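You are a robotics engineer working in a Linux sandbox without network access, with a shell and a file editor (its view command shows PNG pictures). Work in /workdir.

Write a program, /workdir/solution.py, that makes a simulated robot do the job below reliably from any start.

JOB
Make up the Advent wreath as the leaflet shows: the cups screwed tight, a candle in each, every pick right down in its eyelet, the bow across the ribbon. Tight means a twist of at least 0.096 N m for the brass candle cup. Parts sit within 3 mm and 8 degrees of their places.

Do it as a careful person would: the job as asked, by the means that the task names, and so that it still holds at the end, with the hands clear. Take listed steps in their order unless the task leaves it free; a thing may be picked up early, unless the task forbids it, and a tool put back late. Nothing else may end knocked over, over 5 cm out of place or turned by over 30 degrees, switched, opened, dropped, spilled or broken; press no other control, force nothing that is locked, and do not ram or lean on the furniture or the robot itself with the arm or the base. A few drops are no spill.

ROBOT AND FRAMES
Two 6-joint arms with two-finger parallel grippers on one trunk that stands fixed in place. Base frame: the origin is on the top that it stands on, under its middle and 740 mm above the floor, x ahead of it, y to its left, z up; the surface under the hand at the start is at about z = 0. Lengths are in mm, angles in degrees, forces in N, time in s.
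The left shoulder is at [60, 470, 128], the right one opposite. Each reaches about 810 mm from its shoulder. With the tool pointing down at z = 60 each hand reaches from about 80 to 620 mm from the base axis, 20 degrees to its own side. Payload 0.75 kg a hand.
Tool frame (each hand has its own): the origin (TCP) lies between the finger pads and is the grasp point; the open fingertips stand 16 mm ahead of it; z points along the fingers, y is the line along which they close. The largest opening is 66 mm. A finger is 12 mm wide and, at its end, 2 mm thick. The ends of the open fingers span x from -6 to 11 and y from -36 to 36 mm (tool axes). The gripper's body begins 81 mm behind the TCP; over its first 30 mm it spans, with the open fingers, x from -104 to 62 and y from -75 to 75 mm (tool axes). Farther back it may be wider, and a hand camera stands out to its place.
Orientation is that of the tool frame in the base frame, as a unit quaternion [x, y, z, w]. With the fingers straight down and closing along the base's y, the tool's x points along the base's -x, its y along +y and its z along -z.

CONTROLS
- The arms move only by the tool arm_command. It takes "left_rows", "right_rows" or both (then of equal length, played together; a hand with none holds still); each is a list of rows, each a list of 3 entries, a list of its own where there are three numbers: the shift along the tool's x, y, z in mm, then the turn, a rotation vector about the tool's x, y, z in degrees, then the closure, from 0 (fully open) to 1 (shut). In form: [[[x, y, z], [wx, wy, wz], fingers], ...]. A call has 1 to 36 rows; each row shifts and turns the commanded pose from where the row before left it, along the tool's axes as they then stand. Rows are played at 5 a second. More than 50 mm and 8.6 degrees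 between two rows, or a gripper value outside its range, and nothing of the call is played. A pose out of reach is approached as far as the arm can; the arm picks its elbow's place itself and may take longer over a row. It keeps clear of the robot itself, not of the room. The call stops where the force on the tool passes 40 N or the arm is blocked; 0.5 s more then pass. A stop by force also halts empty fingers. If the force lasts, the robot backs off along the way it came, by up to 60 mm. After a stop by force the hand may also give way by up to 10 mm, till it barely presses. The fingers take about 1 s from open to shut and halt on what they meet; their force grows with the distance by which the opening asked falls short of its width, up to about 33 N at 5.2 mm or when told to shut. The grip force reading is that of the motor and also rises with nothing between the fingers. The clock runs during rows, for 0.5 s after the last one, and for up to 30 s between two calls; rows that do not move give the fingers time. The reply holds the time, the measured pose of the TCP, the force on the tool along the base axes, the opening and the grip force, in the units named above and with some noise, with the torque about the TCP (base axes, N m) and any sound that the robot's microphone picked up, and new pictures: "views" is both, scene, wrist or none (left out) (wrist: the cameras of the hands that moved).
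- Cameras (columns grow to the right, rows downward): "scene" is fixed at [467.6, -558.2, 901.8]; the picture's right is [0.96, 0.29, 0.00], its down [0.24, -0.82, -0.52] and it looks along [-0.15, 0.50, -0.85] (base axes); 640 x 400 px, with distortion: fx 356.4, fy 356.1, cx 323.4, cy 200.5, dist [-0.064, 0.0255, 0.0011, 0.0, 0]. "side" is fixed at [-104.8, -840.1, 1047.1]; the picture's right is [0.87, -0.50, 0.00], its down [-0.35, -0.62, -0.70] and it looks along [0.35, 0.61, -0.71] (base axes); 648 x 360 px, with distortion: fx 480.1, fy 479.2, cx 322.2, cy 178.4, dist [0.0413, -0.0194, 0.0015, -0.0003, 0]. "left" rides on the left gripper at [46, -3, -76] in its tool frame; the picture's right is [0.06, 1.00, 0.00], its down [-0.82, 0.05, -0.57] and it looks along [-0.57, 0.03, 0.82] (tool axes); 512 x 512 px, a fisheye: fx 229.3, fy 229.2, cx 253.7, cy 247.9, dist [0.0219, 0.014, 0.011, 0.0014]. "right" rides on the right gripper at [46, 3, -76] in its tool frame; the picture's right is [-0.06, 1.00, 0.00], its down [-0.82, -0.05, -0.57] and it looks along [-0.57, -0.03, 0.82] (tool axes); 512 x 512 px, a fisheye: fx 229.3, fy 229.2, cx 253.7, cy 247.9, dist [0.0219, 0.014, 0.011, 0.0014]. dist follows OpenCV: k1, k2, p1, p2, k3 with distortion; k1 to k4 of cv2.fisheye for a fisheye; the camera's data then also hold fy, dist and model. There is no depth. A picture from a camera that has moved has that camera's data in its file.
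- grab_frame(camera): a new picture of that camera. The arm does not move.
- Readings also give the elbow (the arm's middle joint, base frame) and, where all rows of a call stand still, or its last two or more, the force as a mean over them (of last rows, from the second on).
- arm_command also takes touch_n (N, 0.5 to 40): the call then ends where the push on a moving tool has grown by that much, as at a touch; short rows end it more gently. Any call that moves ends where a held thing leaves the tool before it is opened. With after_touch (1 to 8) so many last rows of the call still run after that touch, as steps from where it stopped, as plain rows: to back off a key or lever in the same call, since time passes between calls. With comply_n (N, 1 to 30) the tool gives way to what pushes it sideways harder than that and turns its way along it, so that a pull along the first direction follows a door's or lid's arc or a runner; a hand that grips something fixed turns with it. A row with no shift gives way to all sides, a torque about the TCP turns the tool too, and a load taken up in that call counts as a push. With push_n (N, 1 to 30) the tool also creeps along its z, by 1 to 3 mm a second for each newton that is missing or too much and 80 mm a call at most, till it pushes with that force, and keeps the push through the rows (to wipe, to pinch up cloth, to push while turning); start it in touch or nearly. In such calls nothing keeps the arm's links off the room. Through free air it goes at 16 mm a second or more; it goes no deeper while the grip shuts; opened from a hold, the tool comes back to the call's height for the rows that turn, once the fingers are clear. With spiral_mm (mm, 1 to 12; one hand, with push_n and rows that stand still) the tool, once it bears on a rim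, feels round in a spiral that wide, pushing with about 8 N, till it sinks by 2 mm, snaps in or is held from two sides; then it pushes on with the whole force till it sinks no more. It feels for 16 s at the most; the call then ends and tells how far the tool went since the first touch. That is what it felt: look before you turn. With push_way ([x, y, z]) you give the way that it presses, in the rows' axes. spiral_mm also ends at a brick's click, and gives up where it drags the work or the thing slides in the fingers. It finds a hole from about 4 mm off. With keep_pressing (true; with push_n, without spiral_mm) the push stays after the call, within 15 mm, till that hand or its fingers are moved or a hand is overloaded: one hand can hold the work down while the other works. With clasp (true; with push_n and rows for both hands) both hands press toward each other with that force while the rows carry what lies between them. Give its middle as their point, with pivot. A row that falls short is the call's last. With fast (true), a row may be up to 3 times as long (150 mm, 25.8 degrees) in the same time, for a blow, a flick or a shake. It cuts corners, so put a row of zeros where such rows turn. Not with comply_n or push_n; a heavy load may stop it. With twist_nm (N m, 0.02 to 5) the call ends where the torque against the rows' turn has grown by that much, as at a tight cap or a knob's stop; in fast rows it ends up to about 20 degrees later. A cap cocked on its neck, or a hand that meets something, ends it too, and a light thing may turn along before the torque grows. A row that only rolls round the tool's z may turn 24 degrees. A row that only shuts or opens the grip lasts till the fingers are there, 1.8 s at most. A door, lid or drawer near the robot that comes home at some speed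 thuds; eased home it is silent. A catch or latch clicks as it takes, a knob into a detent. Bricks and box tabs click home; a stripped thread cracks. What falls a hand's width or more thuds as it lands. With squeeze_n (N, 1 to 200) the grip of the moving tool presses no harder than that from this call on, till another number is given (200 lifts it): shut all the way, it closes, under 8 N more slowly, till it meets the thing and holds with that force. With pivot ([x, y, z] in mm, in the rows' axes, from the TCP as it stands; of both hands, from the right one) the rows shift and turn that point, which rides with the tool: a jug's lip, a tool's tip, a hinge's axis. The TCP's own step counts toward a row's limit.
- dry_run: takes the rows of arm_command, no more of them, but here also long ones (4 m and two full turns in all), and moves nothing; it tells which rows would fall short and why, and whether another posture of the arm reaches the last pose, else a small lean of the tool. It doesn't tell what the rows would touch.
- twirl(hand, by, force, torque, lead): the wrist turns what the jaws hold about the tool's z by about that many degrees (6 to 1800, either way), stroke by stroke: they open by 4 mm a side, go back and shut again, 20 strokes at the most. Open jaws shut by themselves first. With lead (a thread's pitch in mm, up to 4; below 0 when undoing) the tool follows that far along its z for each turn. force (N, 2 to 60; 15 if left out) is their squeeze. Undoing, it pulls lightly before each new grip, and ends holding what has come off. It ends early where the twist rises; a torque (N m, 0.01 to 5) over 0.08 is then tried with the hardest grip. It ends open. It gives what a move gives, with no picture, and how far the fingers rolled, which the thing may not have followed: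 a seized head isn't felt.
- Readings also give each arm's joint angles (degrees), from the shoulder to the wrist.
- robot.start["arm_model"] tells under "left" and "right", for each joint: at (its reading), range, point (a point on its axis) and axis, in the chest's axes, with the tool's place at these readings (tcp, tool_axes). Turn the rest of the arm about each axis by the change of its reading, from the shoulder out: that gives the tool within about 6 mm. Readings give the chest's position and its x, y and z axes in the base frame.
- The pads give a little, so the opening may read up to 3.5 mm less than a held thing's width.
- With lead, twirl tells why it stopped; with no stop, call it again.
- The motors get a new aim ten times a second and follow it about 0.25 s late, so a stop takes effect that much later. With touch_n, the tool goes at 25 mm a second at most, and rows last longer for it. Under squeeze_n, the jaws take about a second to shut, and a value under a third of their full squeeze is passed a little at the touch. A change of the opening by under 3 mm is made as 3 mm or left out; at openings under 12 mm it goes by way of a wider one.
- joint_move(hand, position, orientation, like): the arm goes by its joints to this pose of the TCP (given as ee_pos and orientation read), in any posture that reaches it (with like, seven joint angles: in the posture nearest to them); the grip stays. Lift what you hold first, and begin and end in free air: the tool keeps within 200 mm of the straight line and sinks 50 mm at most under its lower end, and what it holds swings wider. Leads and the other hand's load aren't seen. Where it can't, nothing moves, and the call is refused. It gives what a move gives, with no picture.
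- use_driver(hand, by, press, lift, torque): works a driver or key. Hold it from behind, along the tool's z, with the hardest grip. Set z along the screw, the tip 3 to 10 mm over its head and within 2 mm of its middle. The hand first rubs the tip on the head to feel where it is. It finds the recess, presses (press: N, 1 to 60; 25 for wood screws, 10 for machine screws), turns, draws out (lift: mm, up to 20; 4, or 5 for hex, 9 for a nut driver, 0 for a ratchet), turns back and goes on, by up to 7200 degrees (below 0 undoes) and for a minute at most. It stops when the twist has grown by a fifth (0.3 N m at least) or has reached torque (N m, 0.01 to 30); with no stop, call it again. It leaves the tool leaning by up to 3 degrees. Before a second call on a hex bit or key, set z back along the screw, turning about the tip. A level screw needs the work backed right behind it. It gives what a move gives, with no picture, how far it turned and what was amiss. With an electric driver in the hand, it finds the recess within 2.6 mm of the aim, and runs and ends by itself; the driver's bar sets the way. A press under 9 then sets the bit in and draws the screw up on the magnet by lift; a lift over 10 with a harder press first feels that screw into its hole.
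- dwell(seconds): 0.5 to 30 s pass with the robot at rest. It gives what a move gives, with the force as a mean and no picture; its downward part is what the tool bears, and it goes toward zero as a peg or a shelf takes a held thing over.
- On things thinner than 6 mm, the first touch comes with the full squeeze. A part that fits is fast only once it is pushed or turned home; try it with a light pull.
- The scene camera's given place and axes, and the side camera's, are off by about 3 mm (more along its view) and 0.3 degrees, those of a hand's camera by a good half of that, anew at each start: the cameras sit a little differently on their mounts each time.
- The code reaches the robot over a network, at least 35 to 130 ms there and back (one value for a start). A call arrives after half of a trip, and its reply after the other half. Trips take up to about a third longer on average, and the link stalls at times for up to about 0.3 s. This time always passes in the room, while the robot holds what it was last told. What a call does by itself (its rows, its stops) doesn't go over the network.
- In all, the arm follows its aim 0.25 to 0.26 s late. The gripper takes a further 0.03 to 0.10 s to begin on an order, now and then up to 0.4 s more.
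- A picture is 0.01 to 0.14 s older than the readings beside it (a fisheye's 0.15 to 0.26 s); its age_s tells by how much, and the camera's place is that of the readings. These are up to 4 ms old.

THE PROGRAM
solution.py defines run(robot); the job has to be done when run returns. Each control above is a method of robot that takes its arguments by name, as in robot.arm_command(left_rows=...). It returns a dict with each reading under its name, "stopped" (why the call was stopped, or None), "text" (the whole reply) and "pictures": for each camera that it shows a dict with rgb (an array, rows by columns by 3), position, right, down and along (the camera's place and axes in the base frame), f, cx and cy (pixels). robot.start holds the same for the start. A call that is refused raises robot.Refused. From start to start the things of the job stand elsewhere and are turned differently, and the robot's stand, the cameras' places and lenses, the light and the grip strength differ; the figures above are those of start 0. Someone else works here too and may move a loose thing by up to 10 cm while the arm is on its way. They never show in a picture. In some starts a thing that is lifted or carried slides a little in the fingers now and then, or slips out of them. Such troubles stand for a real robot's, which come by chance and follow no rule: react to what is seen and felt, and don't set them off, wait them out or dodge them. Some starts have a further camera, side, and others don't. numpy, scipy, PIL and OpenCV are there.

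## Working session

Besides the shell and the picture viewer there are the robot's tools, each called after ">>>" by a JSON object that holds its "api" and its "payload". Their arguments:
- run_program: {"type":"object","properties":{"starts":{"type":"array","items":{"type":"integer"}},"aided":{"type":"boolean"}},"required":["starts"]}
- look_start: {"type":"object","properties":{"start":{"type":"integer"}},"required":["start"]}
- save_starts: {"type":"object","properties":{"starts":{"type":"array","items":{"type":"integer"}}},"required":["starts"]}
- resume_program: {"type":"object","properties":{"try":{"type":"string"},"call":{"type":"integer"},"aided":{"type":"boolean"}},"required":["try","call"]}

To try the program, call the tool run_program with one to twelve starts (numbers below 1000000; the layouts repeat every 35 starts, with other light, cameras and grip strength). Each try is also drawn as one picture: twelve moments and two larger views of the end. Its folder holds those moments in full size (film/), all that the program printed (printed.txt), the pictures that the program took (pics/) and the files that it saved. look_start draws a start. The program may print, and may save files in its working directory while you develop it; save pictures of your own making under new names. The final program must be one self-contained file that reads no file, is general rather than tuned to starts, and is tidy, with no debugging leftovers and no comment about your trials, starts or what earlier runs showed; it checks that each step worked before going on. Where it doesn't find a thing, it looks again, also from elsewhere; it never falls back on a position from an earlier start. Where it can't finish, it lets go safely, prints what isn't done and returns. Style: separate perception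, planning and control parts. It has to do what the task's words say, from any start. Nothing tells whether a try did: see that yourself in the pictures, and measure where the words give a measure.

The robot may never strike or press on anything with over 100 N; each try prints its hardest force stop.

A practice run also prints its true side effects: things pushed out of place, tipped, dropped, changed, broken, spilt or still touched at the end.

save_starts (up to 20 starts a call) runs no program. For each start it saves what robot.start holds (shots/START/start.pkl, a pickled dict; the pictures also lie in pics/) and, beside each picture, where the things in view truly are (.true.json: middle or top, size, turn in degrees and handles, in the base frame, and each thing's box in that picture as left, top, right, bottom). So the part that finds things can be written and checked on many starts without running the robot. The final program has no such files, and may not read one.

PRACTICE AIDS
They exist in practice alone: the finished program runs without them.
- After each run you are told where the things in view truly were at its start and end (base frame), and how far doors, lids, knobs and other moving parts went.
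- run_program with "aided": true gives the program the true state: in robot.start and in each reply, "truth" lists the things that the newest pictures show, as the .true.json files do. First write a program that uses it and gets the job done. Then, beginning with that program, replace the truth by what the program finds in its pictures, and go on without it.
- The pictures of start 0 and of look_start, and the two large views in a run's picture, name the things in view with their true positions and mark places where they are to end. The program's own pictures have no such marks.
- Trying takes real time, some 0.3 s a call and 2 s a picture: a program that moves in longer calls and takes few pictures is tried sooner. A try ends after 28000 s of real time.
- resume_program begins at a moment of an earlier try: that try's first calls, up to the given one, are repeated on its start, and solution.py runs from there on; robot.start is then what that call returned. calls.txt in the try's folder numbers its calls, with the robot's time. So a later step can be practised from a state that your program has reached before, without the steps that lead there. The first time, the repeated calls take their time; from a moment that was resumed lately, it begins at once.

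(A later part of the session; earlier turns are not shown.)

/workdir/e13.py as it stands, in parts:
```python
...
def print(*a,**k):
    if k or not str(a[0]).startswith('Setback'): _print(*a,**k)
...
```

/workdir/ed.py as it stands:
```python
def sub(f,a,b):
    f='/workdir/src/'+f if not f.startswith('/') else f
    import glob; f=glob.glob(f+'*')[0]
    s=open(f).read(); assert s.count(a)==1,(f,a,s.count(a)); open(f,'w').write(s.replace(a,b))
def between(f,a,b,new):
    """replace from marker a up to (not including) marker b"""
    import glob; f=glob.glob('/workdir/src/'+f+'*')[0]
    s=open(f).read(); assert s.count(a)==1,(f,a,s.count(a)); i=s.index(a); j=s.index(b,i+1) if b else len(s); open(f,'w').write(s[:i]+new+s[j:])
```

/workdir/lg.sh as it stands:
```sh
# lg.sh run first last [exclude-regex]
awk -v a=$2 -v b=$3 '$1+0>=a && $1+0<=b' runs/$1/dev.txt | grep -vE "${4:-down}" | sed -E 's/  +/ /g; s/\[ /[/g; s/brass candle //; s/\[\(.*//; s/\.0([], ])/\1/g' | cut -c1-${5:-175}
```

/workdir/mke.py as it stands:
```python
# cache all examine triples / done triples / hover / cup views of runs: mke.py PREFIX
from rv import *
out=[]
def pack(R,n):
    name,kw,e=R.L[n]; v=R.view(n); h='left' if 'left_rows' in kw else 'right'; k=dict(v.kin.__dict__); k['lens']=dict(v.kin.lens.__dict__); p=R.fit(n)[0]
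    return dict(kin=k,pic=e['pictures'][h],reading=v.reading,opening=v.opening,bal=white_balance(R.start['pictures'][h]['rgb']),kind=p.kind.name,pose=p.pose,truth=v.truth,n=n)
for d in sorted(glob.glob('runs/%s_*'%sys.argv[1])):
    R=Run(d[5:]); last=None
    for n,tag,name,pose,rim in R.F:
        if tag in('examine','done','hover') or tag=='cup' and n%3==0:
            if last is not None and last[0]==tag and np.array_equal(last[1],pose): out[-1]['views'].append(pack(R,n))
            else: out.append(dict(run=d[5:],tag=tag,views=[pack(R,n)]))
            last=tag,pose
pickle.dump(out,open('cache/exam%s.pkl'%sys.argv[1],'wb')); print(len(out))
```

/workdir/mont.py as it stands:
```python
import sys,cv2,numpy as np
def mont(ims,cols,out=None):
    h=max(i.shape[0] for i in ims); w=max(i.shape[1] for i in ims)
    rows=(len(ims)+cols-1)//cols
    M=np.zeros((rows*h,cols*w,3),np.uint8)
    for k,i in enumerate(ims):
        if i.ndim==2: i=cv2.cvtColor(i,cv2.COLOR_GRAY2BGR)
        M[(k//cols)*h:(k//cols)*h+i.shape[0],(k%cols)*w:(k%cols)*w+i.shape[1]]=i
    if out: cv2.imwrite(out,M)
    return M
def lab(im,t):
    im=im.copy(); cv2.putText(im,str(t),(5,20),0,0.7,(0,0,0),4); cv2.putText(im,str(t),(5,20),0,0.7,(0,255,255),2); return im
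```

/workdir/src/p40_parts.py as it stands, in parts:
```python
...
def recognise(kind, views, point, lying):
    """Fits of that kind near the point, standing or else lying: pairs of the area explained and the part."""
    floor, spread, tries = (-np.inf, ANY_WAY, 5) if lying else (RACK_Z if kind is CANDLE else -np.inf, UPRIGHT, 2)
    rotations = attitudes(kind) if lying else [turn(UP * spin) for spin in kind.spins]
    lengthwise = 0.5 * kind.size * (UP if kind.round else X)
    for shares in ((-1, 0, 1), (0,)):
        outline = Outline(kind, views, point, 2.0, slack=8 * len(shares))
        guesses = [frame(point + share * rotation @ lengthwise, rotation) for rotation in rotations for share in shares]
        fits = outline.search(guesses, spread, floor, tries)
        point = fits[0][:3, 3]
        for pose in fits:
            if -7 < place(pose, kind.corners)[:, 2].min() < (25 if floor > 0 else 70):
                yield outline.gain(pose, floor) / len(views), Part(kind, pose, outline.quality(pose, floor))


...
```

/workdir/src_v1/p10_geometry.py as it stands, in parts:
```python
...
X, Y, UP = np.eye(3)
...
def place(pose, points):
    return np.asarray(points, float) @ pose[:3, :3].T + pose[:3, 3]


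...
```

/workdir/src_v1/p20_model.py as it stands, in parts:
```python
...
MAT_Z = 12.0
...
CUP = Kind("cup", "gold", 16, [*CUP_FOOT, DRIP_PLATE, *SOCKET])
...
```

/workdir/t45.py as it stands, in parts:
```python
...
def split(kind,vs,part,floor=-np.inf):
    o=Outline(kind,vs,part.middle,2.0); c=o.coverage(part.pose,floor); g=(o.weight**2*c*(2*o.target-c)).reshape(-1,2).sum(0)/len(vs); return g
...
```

```bash
cd /workdir && ls cache/exam*; (timeout 560 python t43.py red 022,024 > v/s1.txt 2>&1 &  (timeout 200 python mke.py 025 >/dev/null 2>&1; timeout 300 python t43.py red 023,025; timeout 100 python t43.py gold 023,024,025) > v/s2.txt 2>&1; wait); cat v/s1.txt v/s2.txt | cut -c1-200
```

```text
cache/exam022.pkl
cache/exam023.pkl
cache/exam024.pkl
024_start84 1135 brass none 0 -> bow T180 q0.89 [ 104.4 -264.9   19. ]
red bauble 44 [ 0.6  0.1 -1.3  8.7] [3.1 4.8 1.  0.3] 7.394746659191672
bow 30 [-0.5  0.3  1.2  8.5] [2.1 2.  2.  0.4] 7.6517113048967245
candle 67 [ 2.8 -1.7 -1.3  8.8] [4.2 3.4 1.2 0.3] 7.755672730745862
025_start114 1171 red bauble pick 69 -> red bauble T76 q0.90 [ 3.  10.9  1.5]
025_start128 1038 red bauble pick 67 -> red bauble T76 q0.85 [ 0.  -4.8 -2.2]
025_start129 1221 red bauble pick 70 -> red bauble T61 q0.80 [-2.6  1.8 -2.1]
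025_start131 1111 red bauble pick 70 -> red bauble T0 q0.85 [-7.9 -1.3 -7.3]
candle 41 [ 3.1  0.1 -0.6  8.9] [5.4 3.1 0.7 0.3] 8.420641076028096
bow 11 [ 3.5 -0.2  1.   8.5] [3.3 1.1 1.8 0.3] 7.939808211006156
red bauble 20 [ 3.2  0.1 -1.9  8.6] [4.5 2.6 0.8 0.2] 8.095774648573533
```

```bash
cd /workdir && sh lg.sh 025_start131 1108 1150 "down" 170 | head -14; cat ex2.py | head -12; python ex2.py 025_start131:1111 025_start129:1221 025_start128:1038 | cut -c1-200
```

```text
1108 1669 done red bauble [339.2 -125.2 60.2] T1 q0.78
1108 1669 seated? [1. -1.2 -1.8] [1. -1.2 -1.8] askew 0 True
1108 1669 TRUE red bauble pick [334, -123, 52] yaw -122 tilt 0 [26, 77] 
1108 1669 lying 481.71142578125 475.0688883463542
1108 1669 ===== red bauble 10
1116 1691 examine red bauble [295.2 -304.3 26. ] T70 q0.86
1116 1691 TRUE red bauble pick [303, -303, 23] yaw -156 tilt 70 [-2, 48] 
1116 1691 grasp right cost 4 0 42.0
1119 1697 hover red bauble [296.2 -304.2 24.5] T70 q0.91
1124 1703 at [1.6 0.9 1.1]
1125 1705 closed r [294.2 -305.6 31.7] F [-2.3 -1. 4.2] op 28.2 22.3 
1129 1716 held moved [1.2 0.1 -6.7 -0.7 -0.3 5.4] tip [23. 2.7 27.4] op 27 0.51 0.63 0.62
1129 1716 held red bauble [-0.7 0.1 0.4] T139 q1.00
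1131 1719 seat not found []
# ex2.py run:n ... : the examine views ending at call n, with fit and colour evidence
from rv import *
ims=[]; R={}
for a in sys.argv[1:]:
    run,n=a.split(':'); r=R.get(run) or R.setdefault(run,Run(run)); n=int(n)
    for m,tag,*_ in [f for f in r.F if n-12<f[0]<=n][-3:]:
        v=r.view(m); p,_=r.fit(m); ims.append(cv2.resize(over(v,p,f'{run[4:]} {m}',45),(210,210)))
        w=Window(v,p.middle,45,45/105); e=w.cut(v.evidence(p.kind.colour)); s=w.cut(v.evidence('stem')); ims.append(cv2.resize(np.uint8(np.dstack([e,np.maximum(e,s),e]).clip(-1,1)*127+128),(210,210)))
mont(ims,6,'v/a.png')
```

View /workdir/v/a.png

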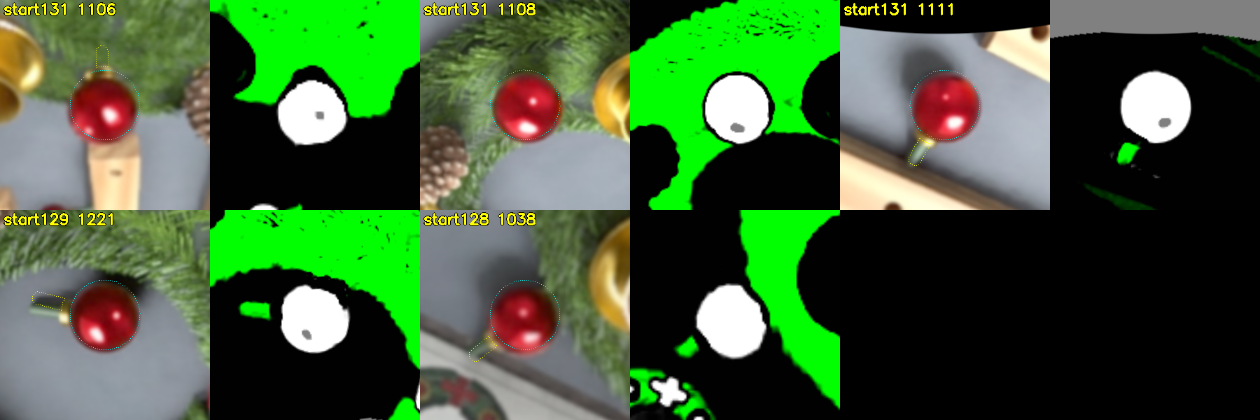

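```bash
cd /workdir && cat > /tmp/e.py <<'EOF'
from ed import *
sub('p40','''    lengthwise = 0.5 * kind.size * (UP if kind.round else X)
''','''    lengthwise = 0.5 * kind.size * (UP if kind.round else X)
    support = 0 if lying or kind is CUP else MAT_Z
''')
sub('p40','if -7 < place(pose, kind.corners)','if support - 7 < place(pose, kind.corners)')
EOF
PYTHONPATH=. python /tmp/e.py; cat > rc.py <<'EOF'
# recoveries in a clean run
import sys
for run in sys.argv[1:]:
    L=[l.split() for l in open(f'/workdir/runs/{run}/calls.txt') if l[0].isdigit()]; J=[int(l[0]) for l in L if 'joint_move' in l]; print(run,J)
EOF
python rc.py 026_start170 026_start164 026_start160 026_start174; cat > pl.py <<'EOF'
# pl.py run:a-b ... : whole pictures of a clean run
import sys,glob,cv2
from mont import *
ims=[]
for a in sys.argv[1:]:
    run,r=a.split(':'); lo,hi=map(int,r.split('-'))
    for f in sorted(glob.glob(f'runs/{run}/pics/*.png'),key=lambda f:int(f.split('/')[-1].split('_')[0])):
        n=int(f.split('/')[-1].split('_')[0])
        if lo<=n<=hi: ims.append(lab(cv2.resize(cv2.imread(f)[60:400,86:426],(255,255),interpolation=cv2.INTER_AREA),f'{run[9:]} {n}'))
mont(ims[:24],6,'v/a.png')
EOF
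```

```text
026_start170 [1, 2, 438, 442, 1353, 1368, 1533, 1537]
026_start164 [1, 2, 1117, 1121, 1123, 1127, 1183, 1187, 1717, 1721]
026_start160 [1, 2, 478, 482, 1518, 1522]
026_start174 [1, 2, 498, 503, 1230, 1245, 1450, 1454]
```

```bash
cd /workdir && python pl.py 026_start170:405-438 026_start160:462-478 026_start174:484-498
```

```text
(no output)
```

View /workdir/v/a.png

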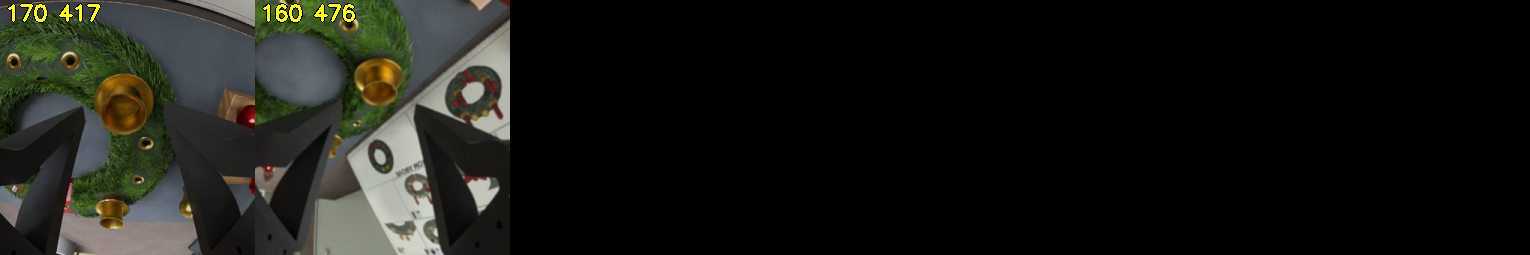

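```bash
cd /workdir && for r in 170 160 174; do ls runs/026_start$r/pics | grep png | sed 's/_\(.\).*/\1/' | sort -n | awk '$1+0>380 && $1+0<560' | tr '\n' ' '; ls runs/026_start$r/pics | sort -n | tail -1; done; sed -n '415,446p' runs/026_start170/calls.txt | awk '{printf "%s:%s%s ",$1,$2,substr($4,1,1)}'; head -3 runs/026_start170/calls.txt
```

```text
387r 417r 444l 446l 450l 455r 465r 468r 470r 472r 474r 476r 478r 480r 482r 505l 507l 509l 511l 513l 515l 517l 519l 522r 524r 527r 529r 531r 533r 535r 538r 541r 544r 547r 557r 559r 1600_left.png
401r 428l 430l 434l 437l 447l 449l 476l 480r 499r 520r 536l 538l 541l 543l 545l 547l 549l 551l 554r 556r 558r 1586_left.png
383r 416r 443l 445l 449l 452l 462l 464l 500l 503l 520l 539l 555l 557l 559l 1516_left.png
415:693.0a 416:694.2a 417:696.1a 418:698.1a 419:699.5a 420:702.1a 421:702.8a 422:704.4a 423:705.2a 424:706.4a 425:707.2a 426:708.6a 427:709.3a 428:711.8a 429:712.5a 430:715.0a 431:715.7a 432:716.9a 433:717.7a 434:719.1a 435:719.9a 436:722.3a 437:723.0a 438:723.8j 439:724.8a 440:725.8a 441:726.5a 442:727.3j 443:728.6a 444:731.0a 445:732.6a 446:733.9a 1 1.0 s joint_move
2 1.9 s joint_move
3 4.6 s arm_command
```

```bash
cd /workdir && python pl.py 026_start170:455-482 026_start160:480-520 026_start174:503-539; sed -n '470,479p' runs/026_start160/calls.txt | awk '{printf "%s:%s%s ",$1,$2,substr($4,1,1)}'; echo; sed -n '489,499p' runs/026_start174/calls.txt | awk '{printf "%s:%s%s ",$1,$2,substr($4,1,1)}'; grep -h -B1 "closed" runs/025*/dev.txt | grep -A1 " at " | grep -v "^--" | paste - - | awk '{print}' | sed 's/[][]/ /g' | awk '$6<-2.5 || $6>2.5' | cut -c1-150 | head -20
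```

```text
470:780.3a 471:786.9a 472:787.8a 473:789.2a 474:790.8a 475:792.0a 476:793.3a 477:794.7a 478:795.5j 479:796.5a 
489:773.4a 490:774.6a 491:780.4a 492:781.1a 493:782.1a 494:783.3a 495:784.5a 496:785.8a 497:787.2a 498:788.0j 499:788.9a 1184 1867    at  0.4 0.2 4.8 	1185 1868    closed r   623.2 -328.8   25.9  F  -1.4 -0.1  0.2  op 28.4 20.9 
1039 1707    at   0.5 -1.6  4.2 	1040 1709    closed r   399.3 -315.2   28.5  F  -2.3 -1.2  4.1  op 4.6 30.0 
1247 2049    at   0.6 -0.   2.6 	1248 2051    closed r   190.7 -287.1   31.2  F  -1.1 -0.5  1.2  op 4.5 27.9 
```

View /workdir/v/a.png

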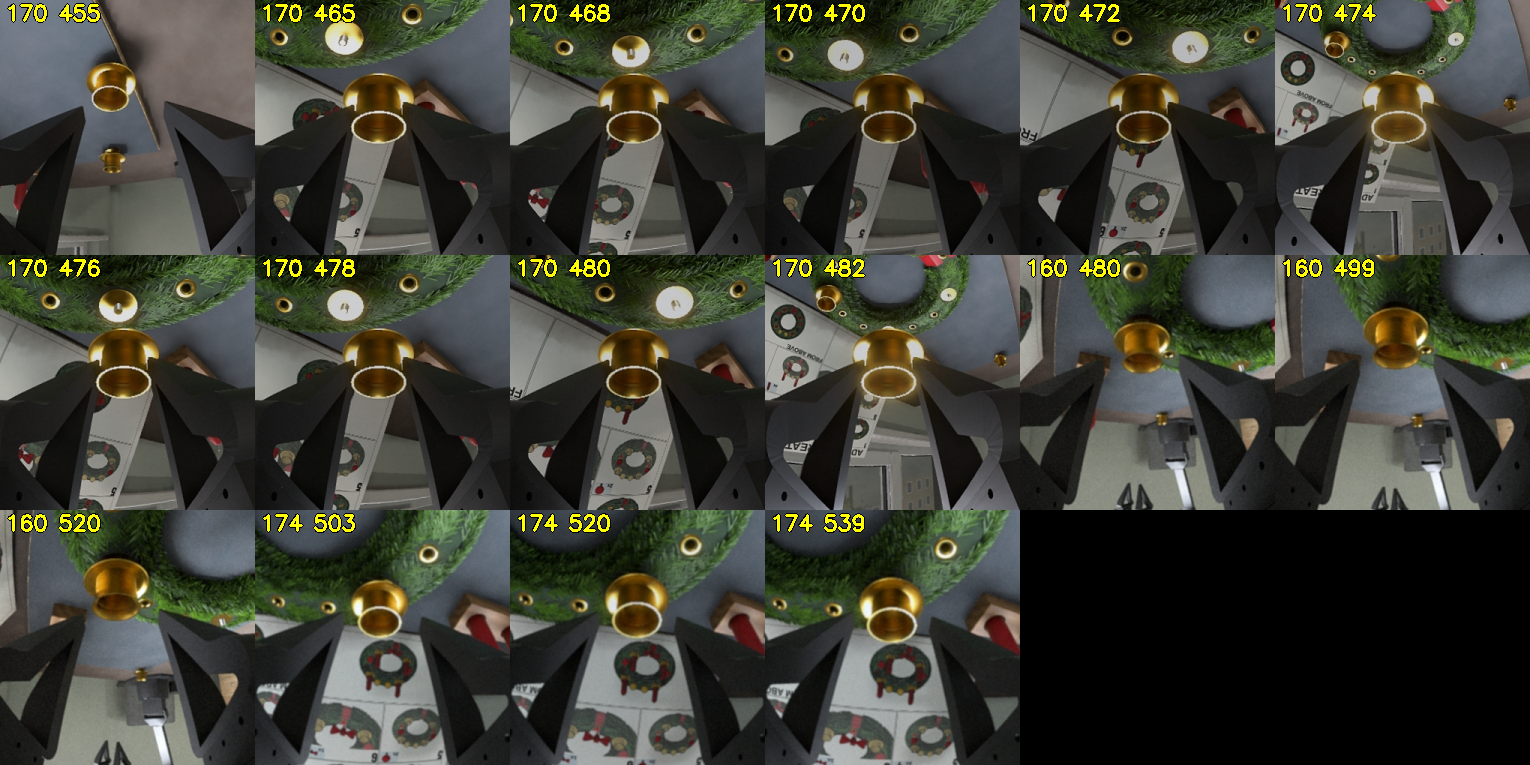

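```bash
cd /workdir && ls && wc -l src/* solution.py && diff -rq src src_v1; cmp solution.py solution_v1.py; diff -r src_v1 src; free -g; nproc
```

```text
__pycache__
a1.py
a2.py
a3.py
a4.py
a5.py
a6.py
build.py
cache
cal.pkl
cl.py
cv_.py
data.py
dev.py
devhooks.py
e1.py
e10.py
e11.py
e12.py
e13.py
e14.py
e2.py
e3.py
e4.py
e5.py
e6.py
e7.py
e8.py
e9.py
ed.py
ex.py
ex2.py
fv.py
kin.py
lg.sh
lib.py
lv.py
mke.py
mkh.py
mont.py
ortho.py
pics
pk.py
pk2.py
pk3.py
pk4.py
pk5.py
pk6.py
pl.py
plot.py
pv.py
rc.py
ringfit.py
runs
rv.py
shots
sim.py
simall.sh
smoke.py
solution.py
solution_v1.py
src
src_ctx4
src_ctx5
src_ctx6
src_ctx7
src_ctx8
src_v1
start0
sysid.py
t1.py
t10.py
t11.py
t12.py
t13.py
t14.py
t15.py
t16.py
t17.py
t18.py
t19.py
t2.py
t20.py
t21.py
t22.py
t23.py
t24.py
t25.py
t26.py
t27.py
t28.py
t29.py
t3.py
t30.py
t31.py
t32.py
t32b.py
t33.py
t34.py
t35.py
t36.py
t37.py
t38.py
t39.py
t4.py
t40.py
t41.py
t42.py
t43.py
t44.py
t45.py
t46.py
t47.py
t48.py
t49.py
t5.py
t50.py
t51.py
t52.py
t53.py
t54.py
t55.py
t56.py
t57.py
t58.py
t6.py
t7.py
t8.py
t9.py
tab.py
th.py
tid.py
tw.py
tw2.py
up.py
v
    16 src/p00_head.py
   218 src/p10_geometry.py
    82 src/p20_model.py
   284 src/p30_view.py
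   320 src/p40_parts.py
   419 src/p50_plan.py
   271 src/p60_control.py
   258 src/p70_cell.py
   303 src/p80_job.py
  2127 solution.py
  4298 total
Files src/p40_parts.py and src_v1/p40_parts.py differ
diff -r src_v1/p40_parts.py src/p40_parts.py
206a207
>     support = 0 if lying or kind is CUP else MAT_Z
213c214
<             if -7 < place(pose, kind.corners)[:, 2].min() < (25 if floor > 0 else 70):
---
>             if support - 7 < place(pose, kind.corners)[:, 2].min() < (25 if floor > 0 else 70):
294c295,298
<     """Fits of the kinds of that colour near the point, as pairs of merit and part, the likeliest first."""
---
>     """Fits of the kinds of that colour near the point, as pairs of merit and part, the likeliest first.
> 
>     A large kind can cover two neighbours at once, so the area explained is weighted by how cleanly the kind fits.
>     """
296,299c300,303
<     for kind, lying in itertools.product([kind for kind in KINDS if kind.colour == colour], (False, True)):
<         for gain, part in recognise(kind, views, point, lying):
<             if part.quality > 0.45:
<                 found.append((0.97 * gain - 15 if lying and kind.round else gain - 5 * lying, part))
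---
>     for kind in [kind for kind in KINDS if kind.colour == colour]:
>         fits = [(0.97 * gain - 15 if lying and kind.round else gain - 5 * lying, part)
>                 for lying in (False, True) for gain, part in recognise(kind, views, point, lying) if part.quality > 0.45]
>         found += [(merit * max(fits, key=rating)[1].quality ** 2, part) for merit, part in fits]
               total        used        free      shared  buff/cache   available
Mem:               3           0           3           0           0           3
Swap:              0           0           0
2
```

```bash
cd /workdir && cat src/p80_job*
```

```text
# ======================================================================================
# The job
# ======================================================================================

SQUEEZE = 25  # N
TIGHT = 0.12  # N m beyond the twist of a cup that turns freely; the leaflet asks for 0.096
THREAD_LENGTH = 3.5
THREAD_PITCH = 1.0


class Job:
    """The steps of the leaflet."""

    def __init__(self, robot):
        self.cell = Cell(robot)
        self.to_do = [(kind, seat) for kind, seats in STEPS.items() for seat in seats]
        self.tried = []  # the tool poses of the grasps so far
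        self.rise = 0.0  # how far the newest part stands above its seat

    # ---- getting a part into a hand ----

    def take(self, hand, part, grasp, doubt):
        """Close in on a part whose place is known within that doubt, and grip it."""
        cell, kind = self.cell, part.kind
        hand.grip(grasp.opening)
        cell.travel(hand, hand.posture(backed(part.pose @ grasp.tool, 45)))
        view = cell.view_of(hand, part.middle)
        seen = measure(kind, [view], part.pose, np.r_[np.full(3, doubt), np.full(3, 0.4 * doubt * DEG)], floor_of(part))
        show(view, seen, 'hover')  # dev
        if seen.quality < 0.4:
            raise Trouble(f"the {kind.name} is not where it was")
        ray = unit(part.middle - view.pose[:3, 3])
        pose = shifted(seen.pose, 2 / doubt * 0.8 * ray * ((part.middle - seen.middle) @ ray))
        tool = pose @ grasp.tool
        hand.close_in(tool, tool[:3, 2], (27, 16, 10, 5))
        log('   at', difference(tool, hand.pose)[:3])  # dev
        pose = inverse(hand.pose) @ pose
        self.close(hand, grasp, kind)
        squared = swing(pose[:3, 2], pose[:3, 2] * (1, 0, 1)) @ pose[:3, :3]
        hand.held = Part(kind, frame(pose[:3, 3] * (1, 0, 1), squared))

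    def close(self, hand, grasp, kind):
        width = hand.grip(0, rows=3, squeeze_n=SQUEEZE)
        state(hand, 'closed')  # dev
        if not max(grasp.width - 6, 1.5) < width < grasp.width + 4:
            raise Trouble(f"the {kind.name} is not between the fingers")

    def pick_up(self, kind, seat):
        """Find a part and lift it; returns the hand that holds it."""
        cell = self.cell
        part = cell.find(kind)
        options = [(*cell.planner(hand, part).best_grasp(part, cell.rim(kind, seat), cell.facing(), self.tried), hand)
                   for hand in cell.hands]
        _, grasp, hand = min(options, key=rating)
        if grasp is None:
            raise Trouble(f"neither hand can get at the {kind.name}")
        log('grasp', hand.name, 'cost %.1f' % min(options, key=rating)[0], grasp.family[0], grasp.family[1] / DEG)  # dev
        cell.park(cell.other(hand))
        self.tried.append(part.pose @ grasp.tool)
        self.take(hand, part, grasp, 2)
        cell.loose.remove(part)
        hand.shift(22 * UP, 4, free=False)
        hand.shift(18 * UP)
        return hand

    def look_at_load(self, hand, tool, touched=False):
        """Measure how the part lies in the fingers, somewhere near that tool pose; returns the view."""
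        self.cell.travel(hand, self.cell.planner(hand).plain_background(tool))
        view = self.cell.view(hand)
        held = measure_held(view, hand.held, touched)
        log('   held moved', difference(hand.held.pose, held.pose) / np.r_[1, 1, 1, DEG, DEG, DEG], 'tip', held.tip, 'op', hand.opening, *['%.2f' % o[0].on_edges for o in measure_held.options])  # dev
        show(view.of_load(held.kind), held, 'held')  # dev
        if held.on_edges < 0.25:
            raise Trouble(f"the {held.kind.name} is not seen clearly in the hand")
        hand.held = held
        view.hide(hand.load)
        return view

    def hand_over(self, giver, seat):
        """Pass the held part to the other hand; returns that hand."""
        cell, taker, kind = self.cell, self.cell.other(giver), giver.held.kind
        if giver.opening > 10:  # The fingers hide a pick that they hold by its stem.
            self.look_at_load(giver, giver.pose)
        grasp, posture = cell.planner(taker).taking_over(cell.planner(giver), cell.rim(kind, seat), cell.facing())
        if grasp is None:
            raise Trouble(f"the {kind.name} cannot be passed on as it is held")
        log('handover to', taker.name, grasp.family[0], grasp.family[1] / DEG, giver.kin.forward(posture)[:3, 3], posture / DEG)  # dev
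        cell.travel(giver, posture)
        self.take(taker, giver.load, grasp, 5)
        giver.let_go(giver.opening + 14)
        giver.shift(-45 * giver.pose[:3, 2])
        cell.park(giver)
        return taker

    # ---- putting it in its seat ----

    def seating(self, hand, seat):
        """The tool's pose with the held part's tip at the seat's rim; None if the hand cannot get it there."""
        cell, kind = self.cell, hand.held.kind
        _, pose = cell.planner(hand, seat).seating(hand.held, cell.rim(kind, seat), cell.facing())
        return None if pose is None else pose @ inverse(hand.held.pose)

    def sight(self, hand, seat, tool, view):
        """Look past the load at the seat; returns its rim."""
        cell, kind = self.cell, hand.held.kind
        radius, below = {CUP: (18, 6), CANDLE: (24, 12)}.get(kind, (11, 0))
        expected = cell.rim(kind, seat)
        for _ in range(2):
            rim = cell.rim(kind, seat)
            outline = rim - below * UP + radius * SPOKES
            lookouts = cell.planner(hand).lookouts(shifted(tool, rim - expected), view, outline)
            for posture in list(itertools.islice(lookouts, 3)):
                cell.travel(hand, posture)
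                view = cell.view(hand)
                rim = cell.sight_seat(view, kind, seat)
                if rim is not None:
                    show(view, hand.load, 'above', rim)  # dev
                    return rim
            cell.locate_ring(hand)
        raise Trouble(f"the seat for the {kind.name} is not to be seen")

    def feel_in(self, hand, tool, misses):
        """Touch down gently round that tool pose, noting the misses; returns whether the tip has entered."""
        kind, tip = hand.held.kind, hand.held.tip
        rim, opening, dragged = place(tool, tip), hand.opening, 0.0
        ray = rim - (tool @ hand.kin.mount())[:3, 3]
        # A cup sinks only a little onto its stud, so the stud's top is felt first.
        inside = -np.inf if kind is CUP else -7
        for touch in range(-(kind is CUP), 3):
            offset = next_touch(misses, ray) if touch >= 0 else 5.5 * cross(UP, level(bearing(ray)))
            passed, height = hand.touch_down(shifted(tool, offset), tip, SEAT_DEPTH[kind] + 6)
            miss = np.r_[passed[:2], height] - rim
            log('   poke', touch, np.array([level(bearing(ray)), cross(UP, level(bearing(ray))), UP]) @ miss, 'end', (hand.load.tip - passed)[:2], hand.force, hand.opening)  # dev
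            peek(self.cell, hand, kind, rim)  # dev
            if miss[2] < inside:
                return True
            misses.append(miss)
            inside = max(inside, miss[2] - 2.7) if kind is CUP else inside
            dragged += kind.has_stem * (hand.load.tip - passed) @ level(bearing(ray))
            hand.shift(12 * UP, 4, free=False)
            if abs(hand.opening - opening) > 0.5 or abs(dragged) > 1:
                break
        return False

    def insert(self, hand, seat):
        """Put the held part into its seat, passing it to the other hand if need be; returns the hand that did."""
        cell, kind, misses = self.cell, hand.held.kind, []
        for _ in range(20):
            tool = self.seating(hand, seat)
            if tool is not None:
                view = self.look_at_load(hand, tool, touched=bool(misses))
                tool = self.seating(hand, seat)
            if tool is None:
                hand, misses = self.hand_over(hand, seat), []
                continue
            facing = cell.facing()
            rim = self.sight(hand, seat, tool, view)
            rotation = turn(UP * (0 if kind.round else cell.facing() - facing)) @ tool[:3, :3]
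            if self.feel_in(hand, frame(rim - rotation @ hand.held.tip, rotation), misses):
                break
        else:
            raise Trouble(f"the {kind.name} does not go into its seat")
        for _ in range(0 if kind is CUP else 4):
            before = hand.load.tip[2]
            hand.press(3)
            log('   press', hand.load.tip - rim, hand.force, hand.opening)  # dev
            if before - 1 < hand.load.tip[2] < rim[2] - SEAT_DEPTH[kind] + 2:
                break
        hand.let_go(hand.opening + 16)
        hand.shift(-45 * hand.pose[:3, 2])
        return hand

    def mount(self, kind, seat):
        cell = self.cell
        hand = self.insert(self.pick_up(kind, seat), seat)
        cell.mounted.append((kind, seat))
        self.rise = THREAD_LENGTH * (kind is CUP)
        if not cell.is_seated(hand, kind, seat, self.rise):
            cell.mounted.pop()
            raise Trouble(f"the {kind.name} does not sit right")

    # ---- screwing a cup down ----

    def stroke(self, hand, cup, span, twists):
        """Turn the gripped cup by up to that angle, noting the twists; returns whether it has come tight."""
        start = hand.pose
        axis = cup.middle + start[:3, 1] * (start[:3, 1] @ (start[:3, 3] - cup.middle))
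        poses = [frame(axis, turn(-UP * angle)) @ shifted(start, -axis) for angle in np.arange(0, span + DEG, 5 * DEG)]
        aims = hand.aims(hand.through(poses), push=2)
        hand.command(aims[:1] * 2)
        done, rises, opening = 1, [0.0] * 5, hand.opening
        while done < len(aims) and hand.opening > opening - 1:
            count = 1 if max(rises[-2:]) > TIGHT / 2.3 else 3
            hand.command(aims[done:done + count])
            done += count
            rises.append(hand.twist - np.clip(np.median(twists), 0.01, 0.07))
            twists.append(hand.twist)
            if np.mean(rises[-5:]) > TIGHT or np.mean(rises[-3:]) > 1.35 * TIGHT:
                log('   twist', 5 * done, np.round(np.array(rises[-9:]) * 100), hand.force, hand.opening)  # dev
                return True
        log('   twist', 5 * done, np.round(np.array(rises[5:]) * 100), hand.force, hand.opening)  # dev
        return False

    def screw_down(self, seat):
        cell = self.cell
        plans = [(*cell.planner(hand, seat).strokes(cell.seated(CUP, seat)), hand) for hand in cell.hands]
        _, grasps, hand = max(plans, key=rating)
        if grasps is None:
            raise Trouble("neither hand can turn the cup")
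        log('screw', hand.name, 'lean', round(grasps[0].family[1] / DEG), 'span', 10 * len(grasps) - 10)  # dev
        cell.park(cell.other(hand))
        hand.grip(SCREW_OPENING)
        cell.travel(hand, hand.posture(backed(cell.seated(CUP, seat).pose @ grasps[0].tool, 28)))
        twists, was_tight = [0.05] * 7, False
        for _ in range(int(6 * 36 / (len(grasps) - 1)) + 2):
            view = cell.view(hand)
            cup = cell.sight_cup(view, seat, self.rise)
            tr(cell, view, CUP, cell.rim(CUP, seat))  # dev
            if cup is None:
                cell.mounted.remove((CUP, seat))
                raise Trouble("the cup has come off its stud")
            hand.close_in(cup.pose @ grasps[0].tool, -UP, (7,))
            log('   at', difference(cup.pose @ grasps[0].tool, hand.pose)[:3])  # dev
            self.close(hand, grasps[0], CUP)
            tight = self.stroke(hand, cup, 10 * (len(grasps) - 1) * DEG, twists)
            hand.let_go(SCREW_OPENING)
            if tight and (was_tight or self.rise < 1.3):
                hand.shift(-25 * hand.pose[:3, 2])
                view = cell.view(hand); cell.sight_cup(view, seat, 0); tr(cell, view, CUP, cell.rim(CUP, seat))  # dev
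                return
            self.rise, was_tight = max(self.rise - THREAD_PITCH * (len(grasps) - 1) / 36, 0.5), tight
            reached = np.argmin([norm(difference(cup.pose @ grasp.tool, hand.pose)[3:]) for grasp in grasps])
            back = [*grasps[reached::-1], *grasps[:1] * max(3 - reached, 0)]
            poses = [shifted(cup.pose @ grasp.tool, min(5 * k, 14) * UP) for k, grasp in enumerate(back)]
            hand.follow(hand.through(poses))
        raise Trouble("the cup does not come tight")

    # ---- the whole ----

    def put_down(self, hand):
        """Leave whatever the hand holds on a free spot, and open."""
        hand.renew_aim()
        if hand.held and hand.grip(0, rows=4) > 1.5:
            tool = self.cell.planner(hand).free_spot()
            self.cell.travel(hand, hand.posture(shifted(tool, 30 * UP)))
            hand.touch_down(tool, np.zeros(3), 15)
            self.cell.loose.append(hand.load)
        hand.let_go(hand.opening + 16)

    def recover(self):
        """Empty the hands and find the ring and the parts anew."""
        for hand in sorted(self.cell.hands, key=lambda hand: bool(hand.held)):
            self.put_down(hand)
            self.cell.park(hand)
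            hand.grip(Hand.OPEN)
        self.cell.locate_ring(self.cell.hands[0])
        self.cell.survey()

    def do_step(self, kind, seat):
        for attempt in range(5):
            try:
                if attempt:
                    self.recover()
                if (kind, seat) not in self.cell.mounted:
                    self.mount(kind, seat)
                if kind is CUP:
                    self.screw_down(seat)
                return
            except Trouble as trouble:
                print(f"Setback: {trouble}.")
                log('TROUBLE', trouble)  # dev
        raise Trouble(f"the {kind.name} could not be fitted")

    def clear_away(self):
        """Take both hands back, empty."""
        for hand in sorted(self.cell.hands, key=lambda hand: bool(hand.held)):
            try:
                self.put_down(hand)
                self.cell.park(hand)
            except Trouble as trouble:
                print(f"Setback: {trouble}.")

    def do_all(self):
        self.cell.calibrate()
        self.cell.survey()
        while self.to_do:
            log('=====', self.to_do[0][0].name, self.to_do[0][1])  # dev
            self.do_step(*self.to_do[0])
            self.to_do.pop(0)


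def run(robot):
    robot = recorded(robot)  # dev
    job = Job(robot)
    try:
        job.do_all()
    except Trouble as trouble:
        print(f"Giving up: {trouble}.")
    if job.cell.room:
        job.clear_away()
    print("Not done: " + ", ".join(kind.name for kind, _ in job.to_do) + "." if job.to_do else "The wreath is made up.")
```

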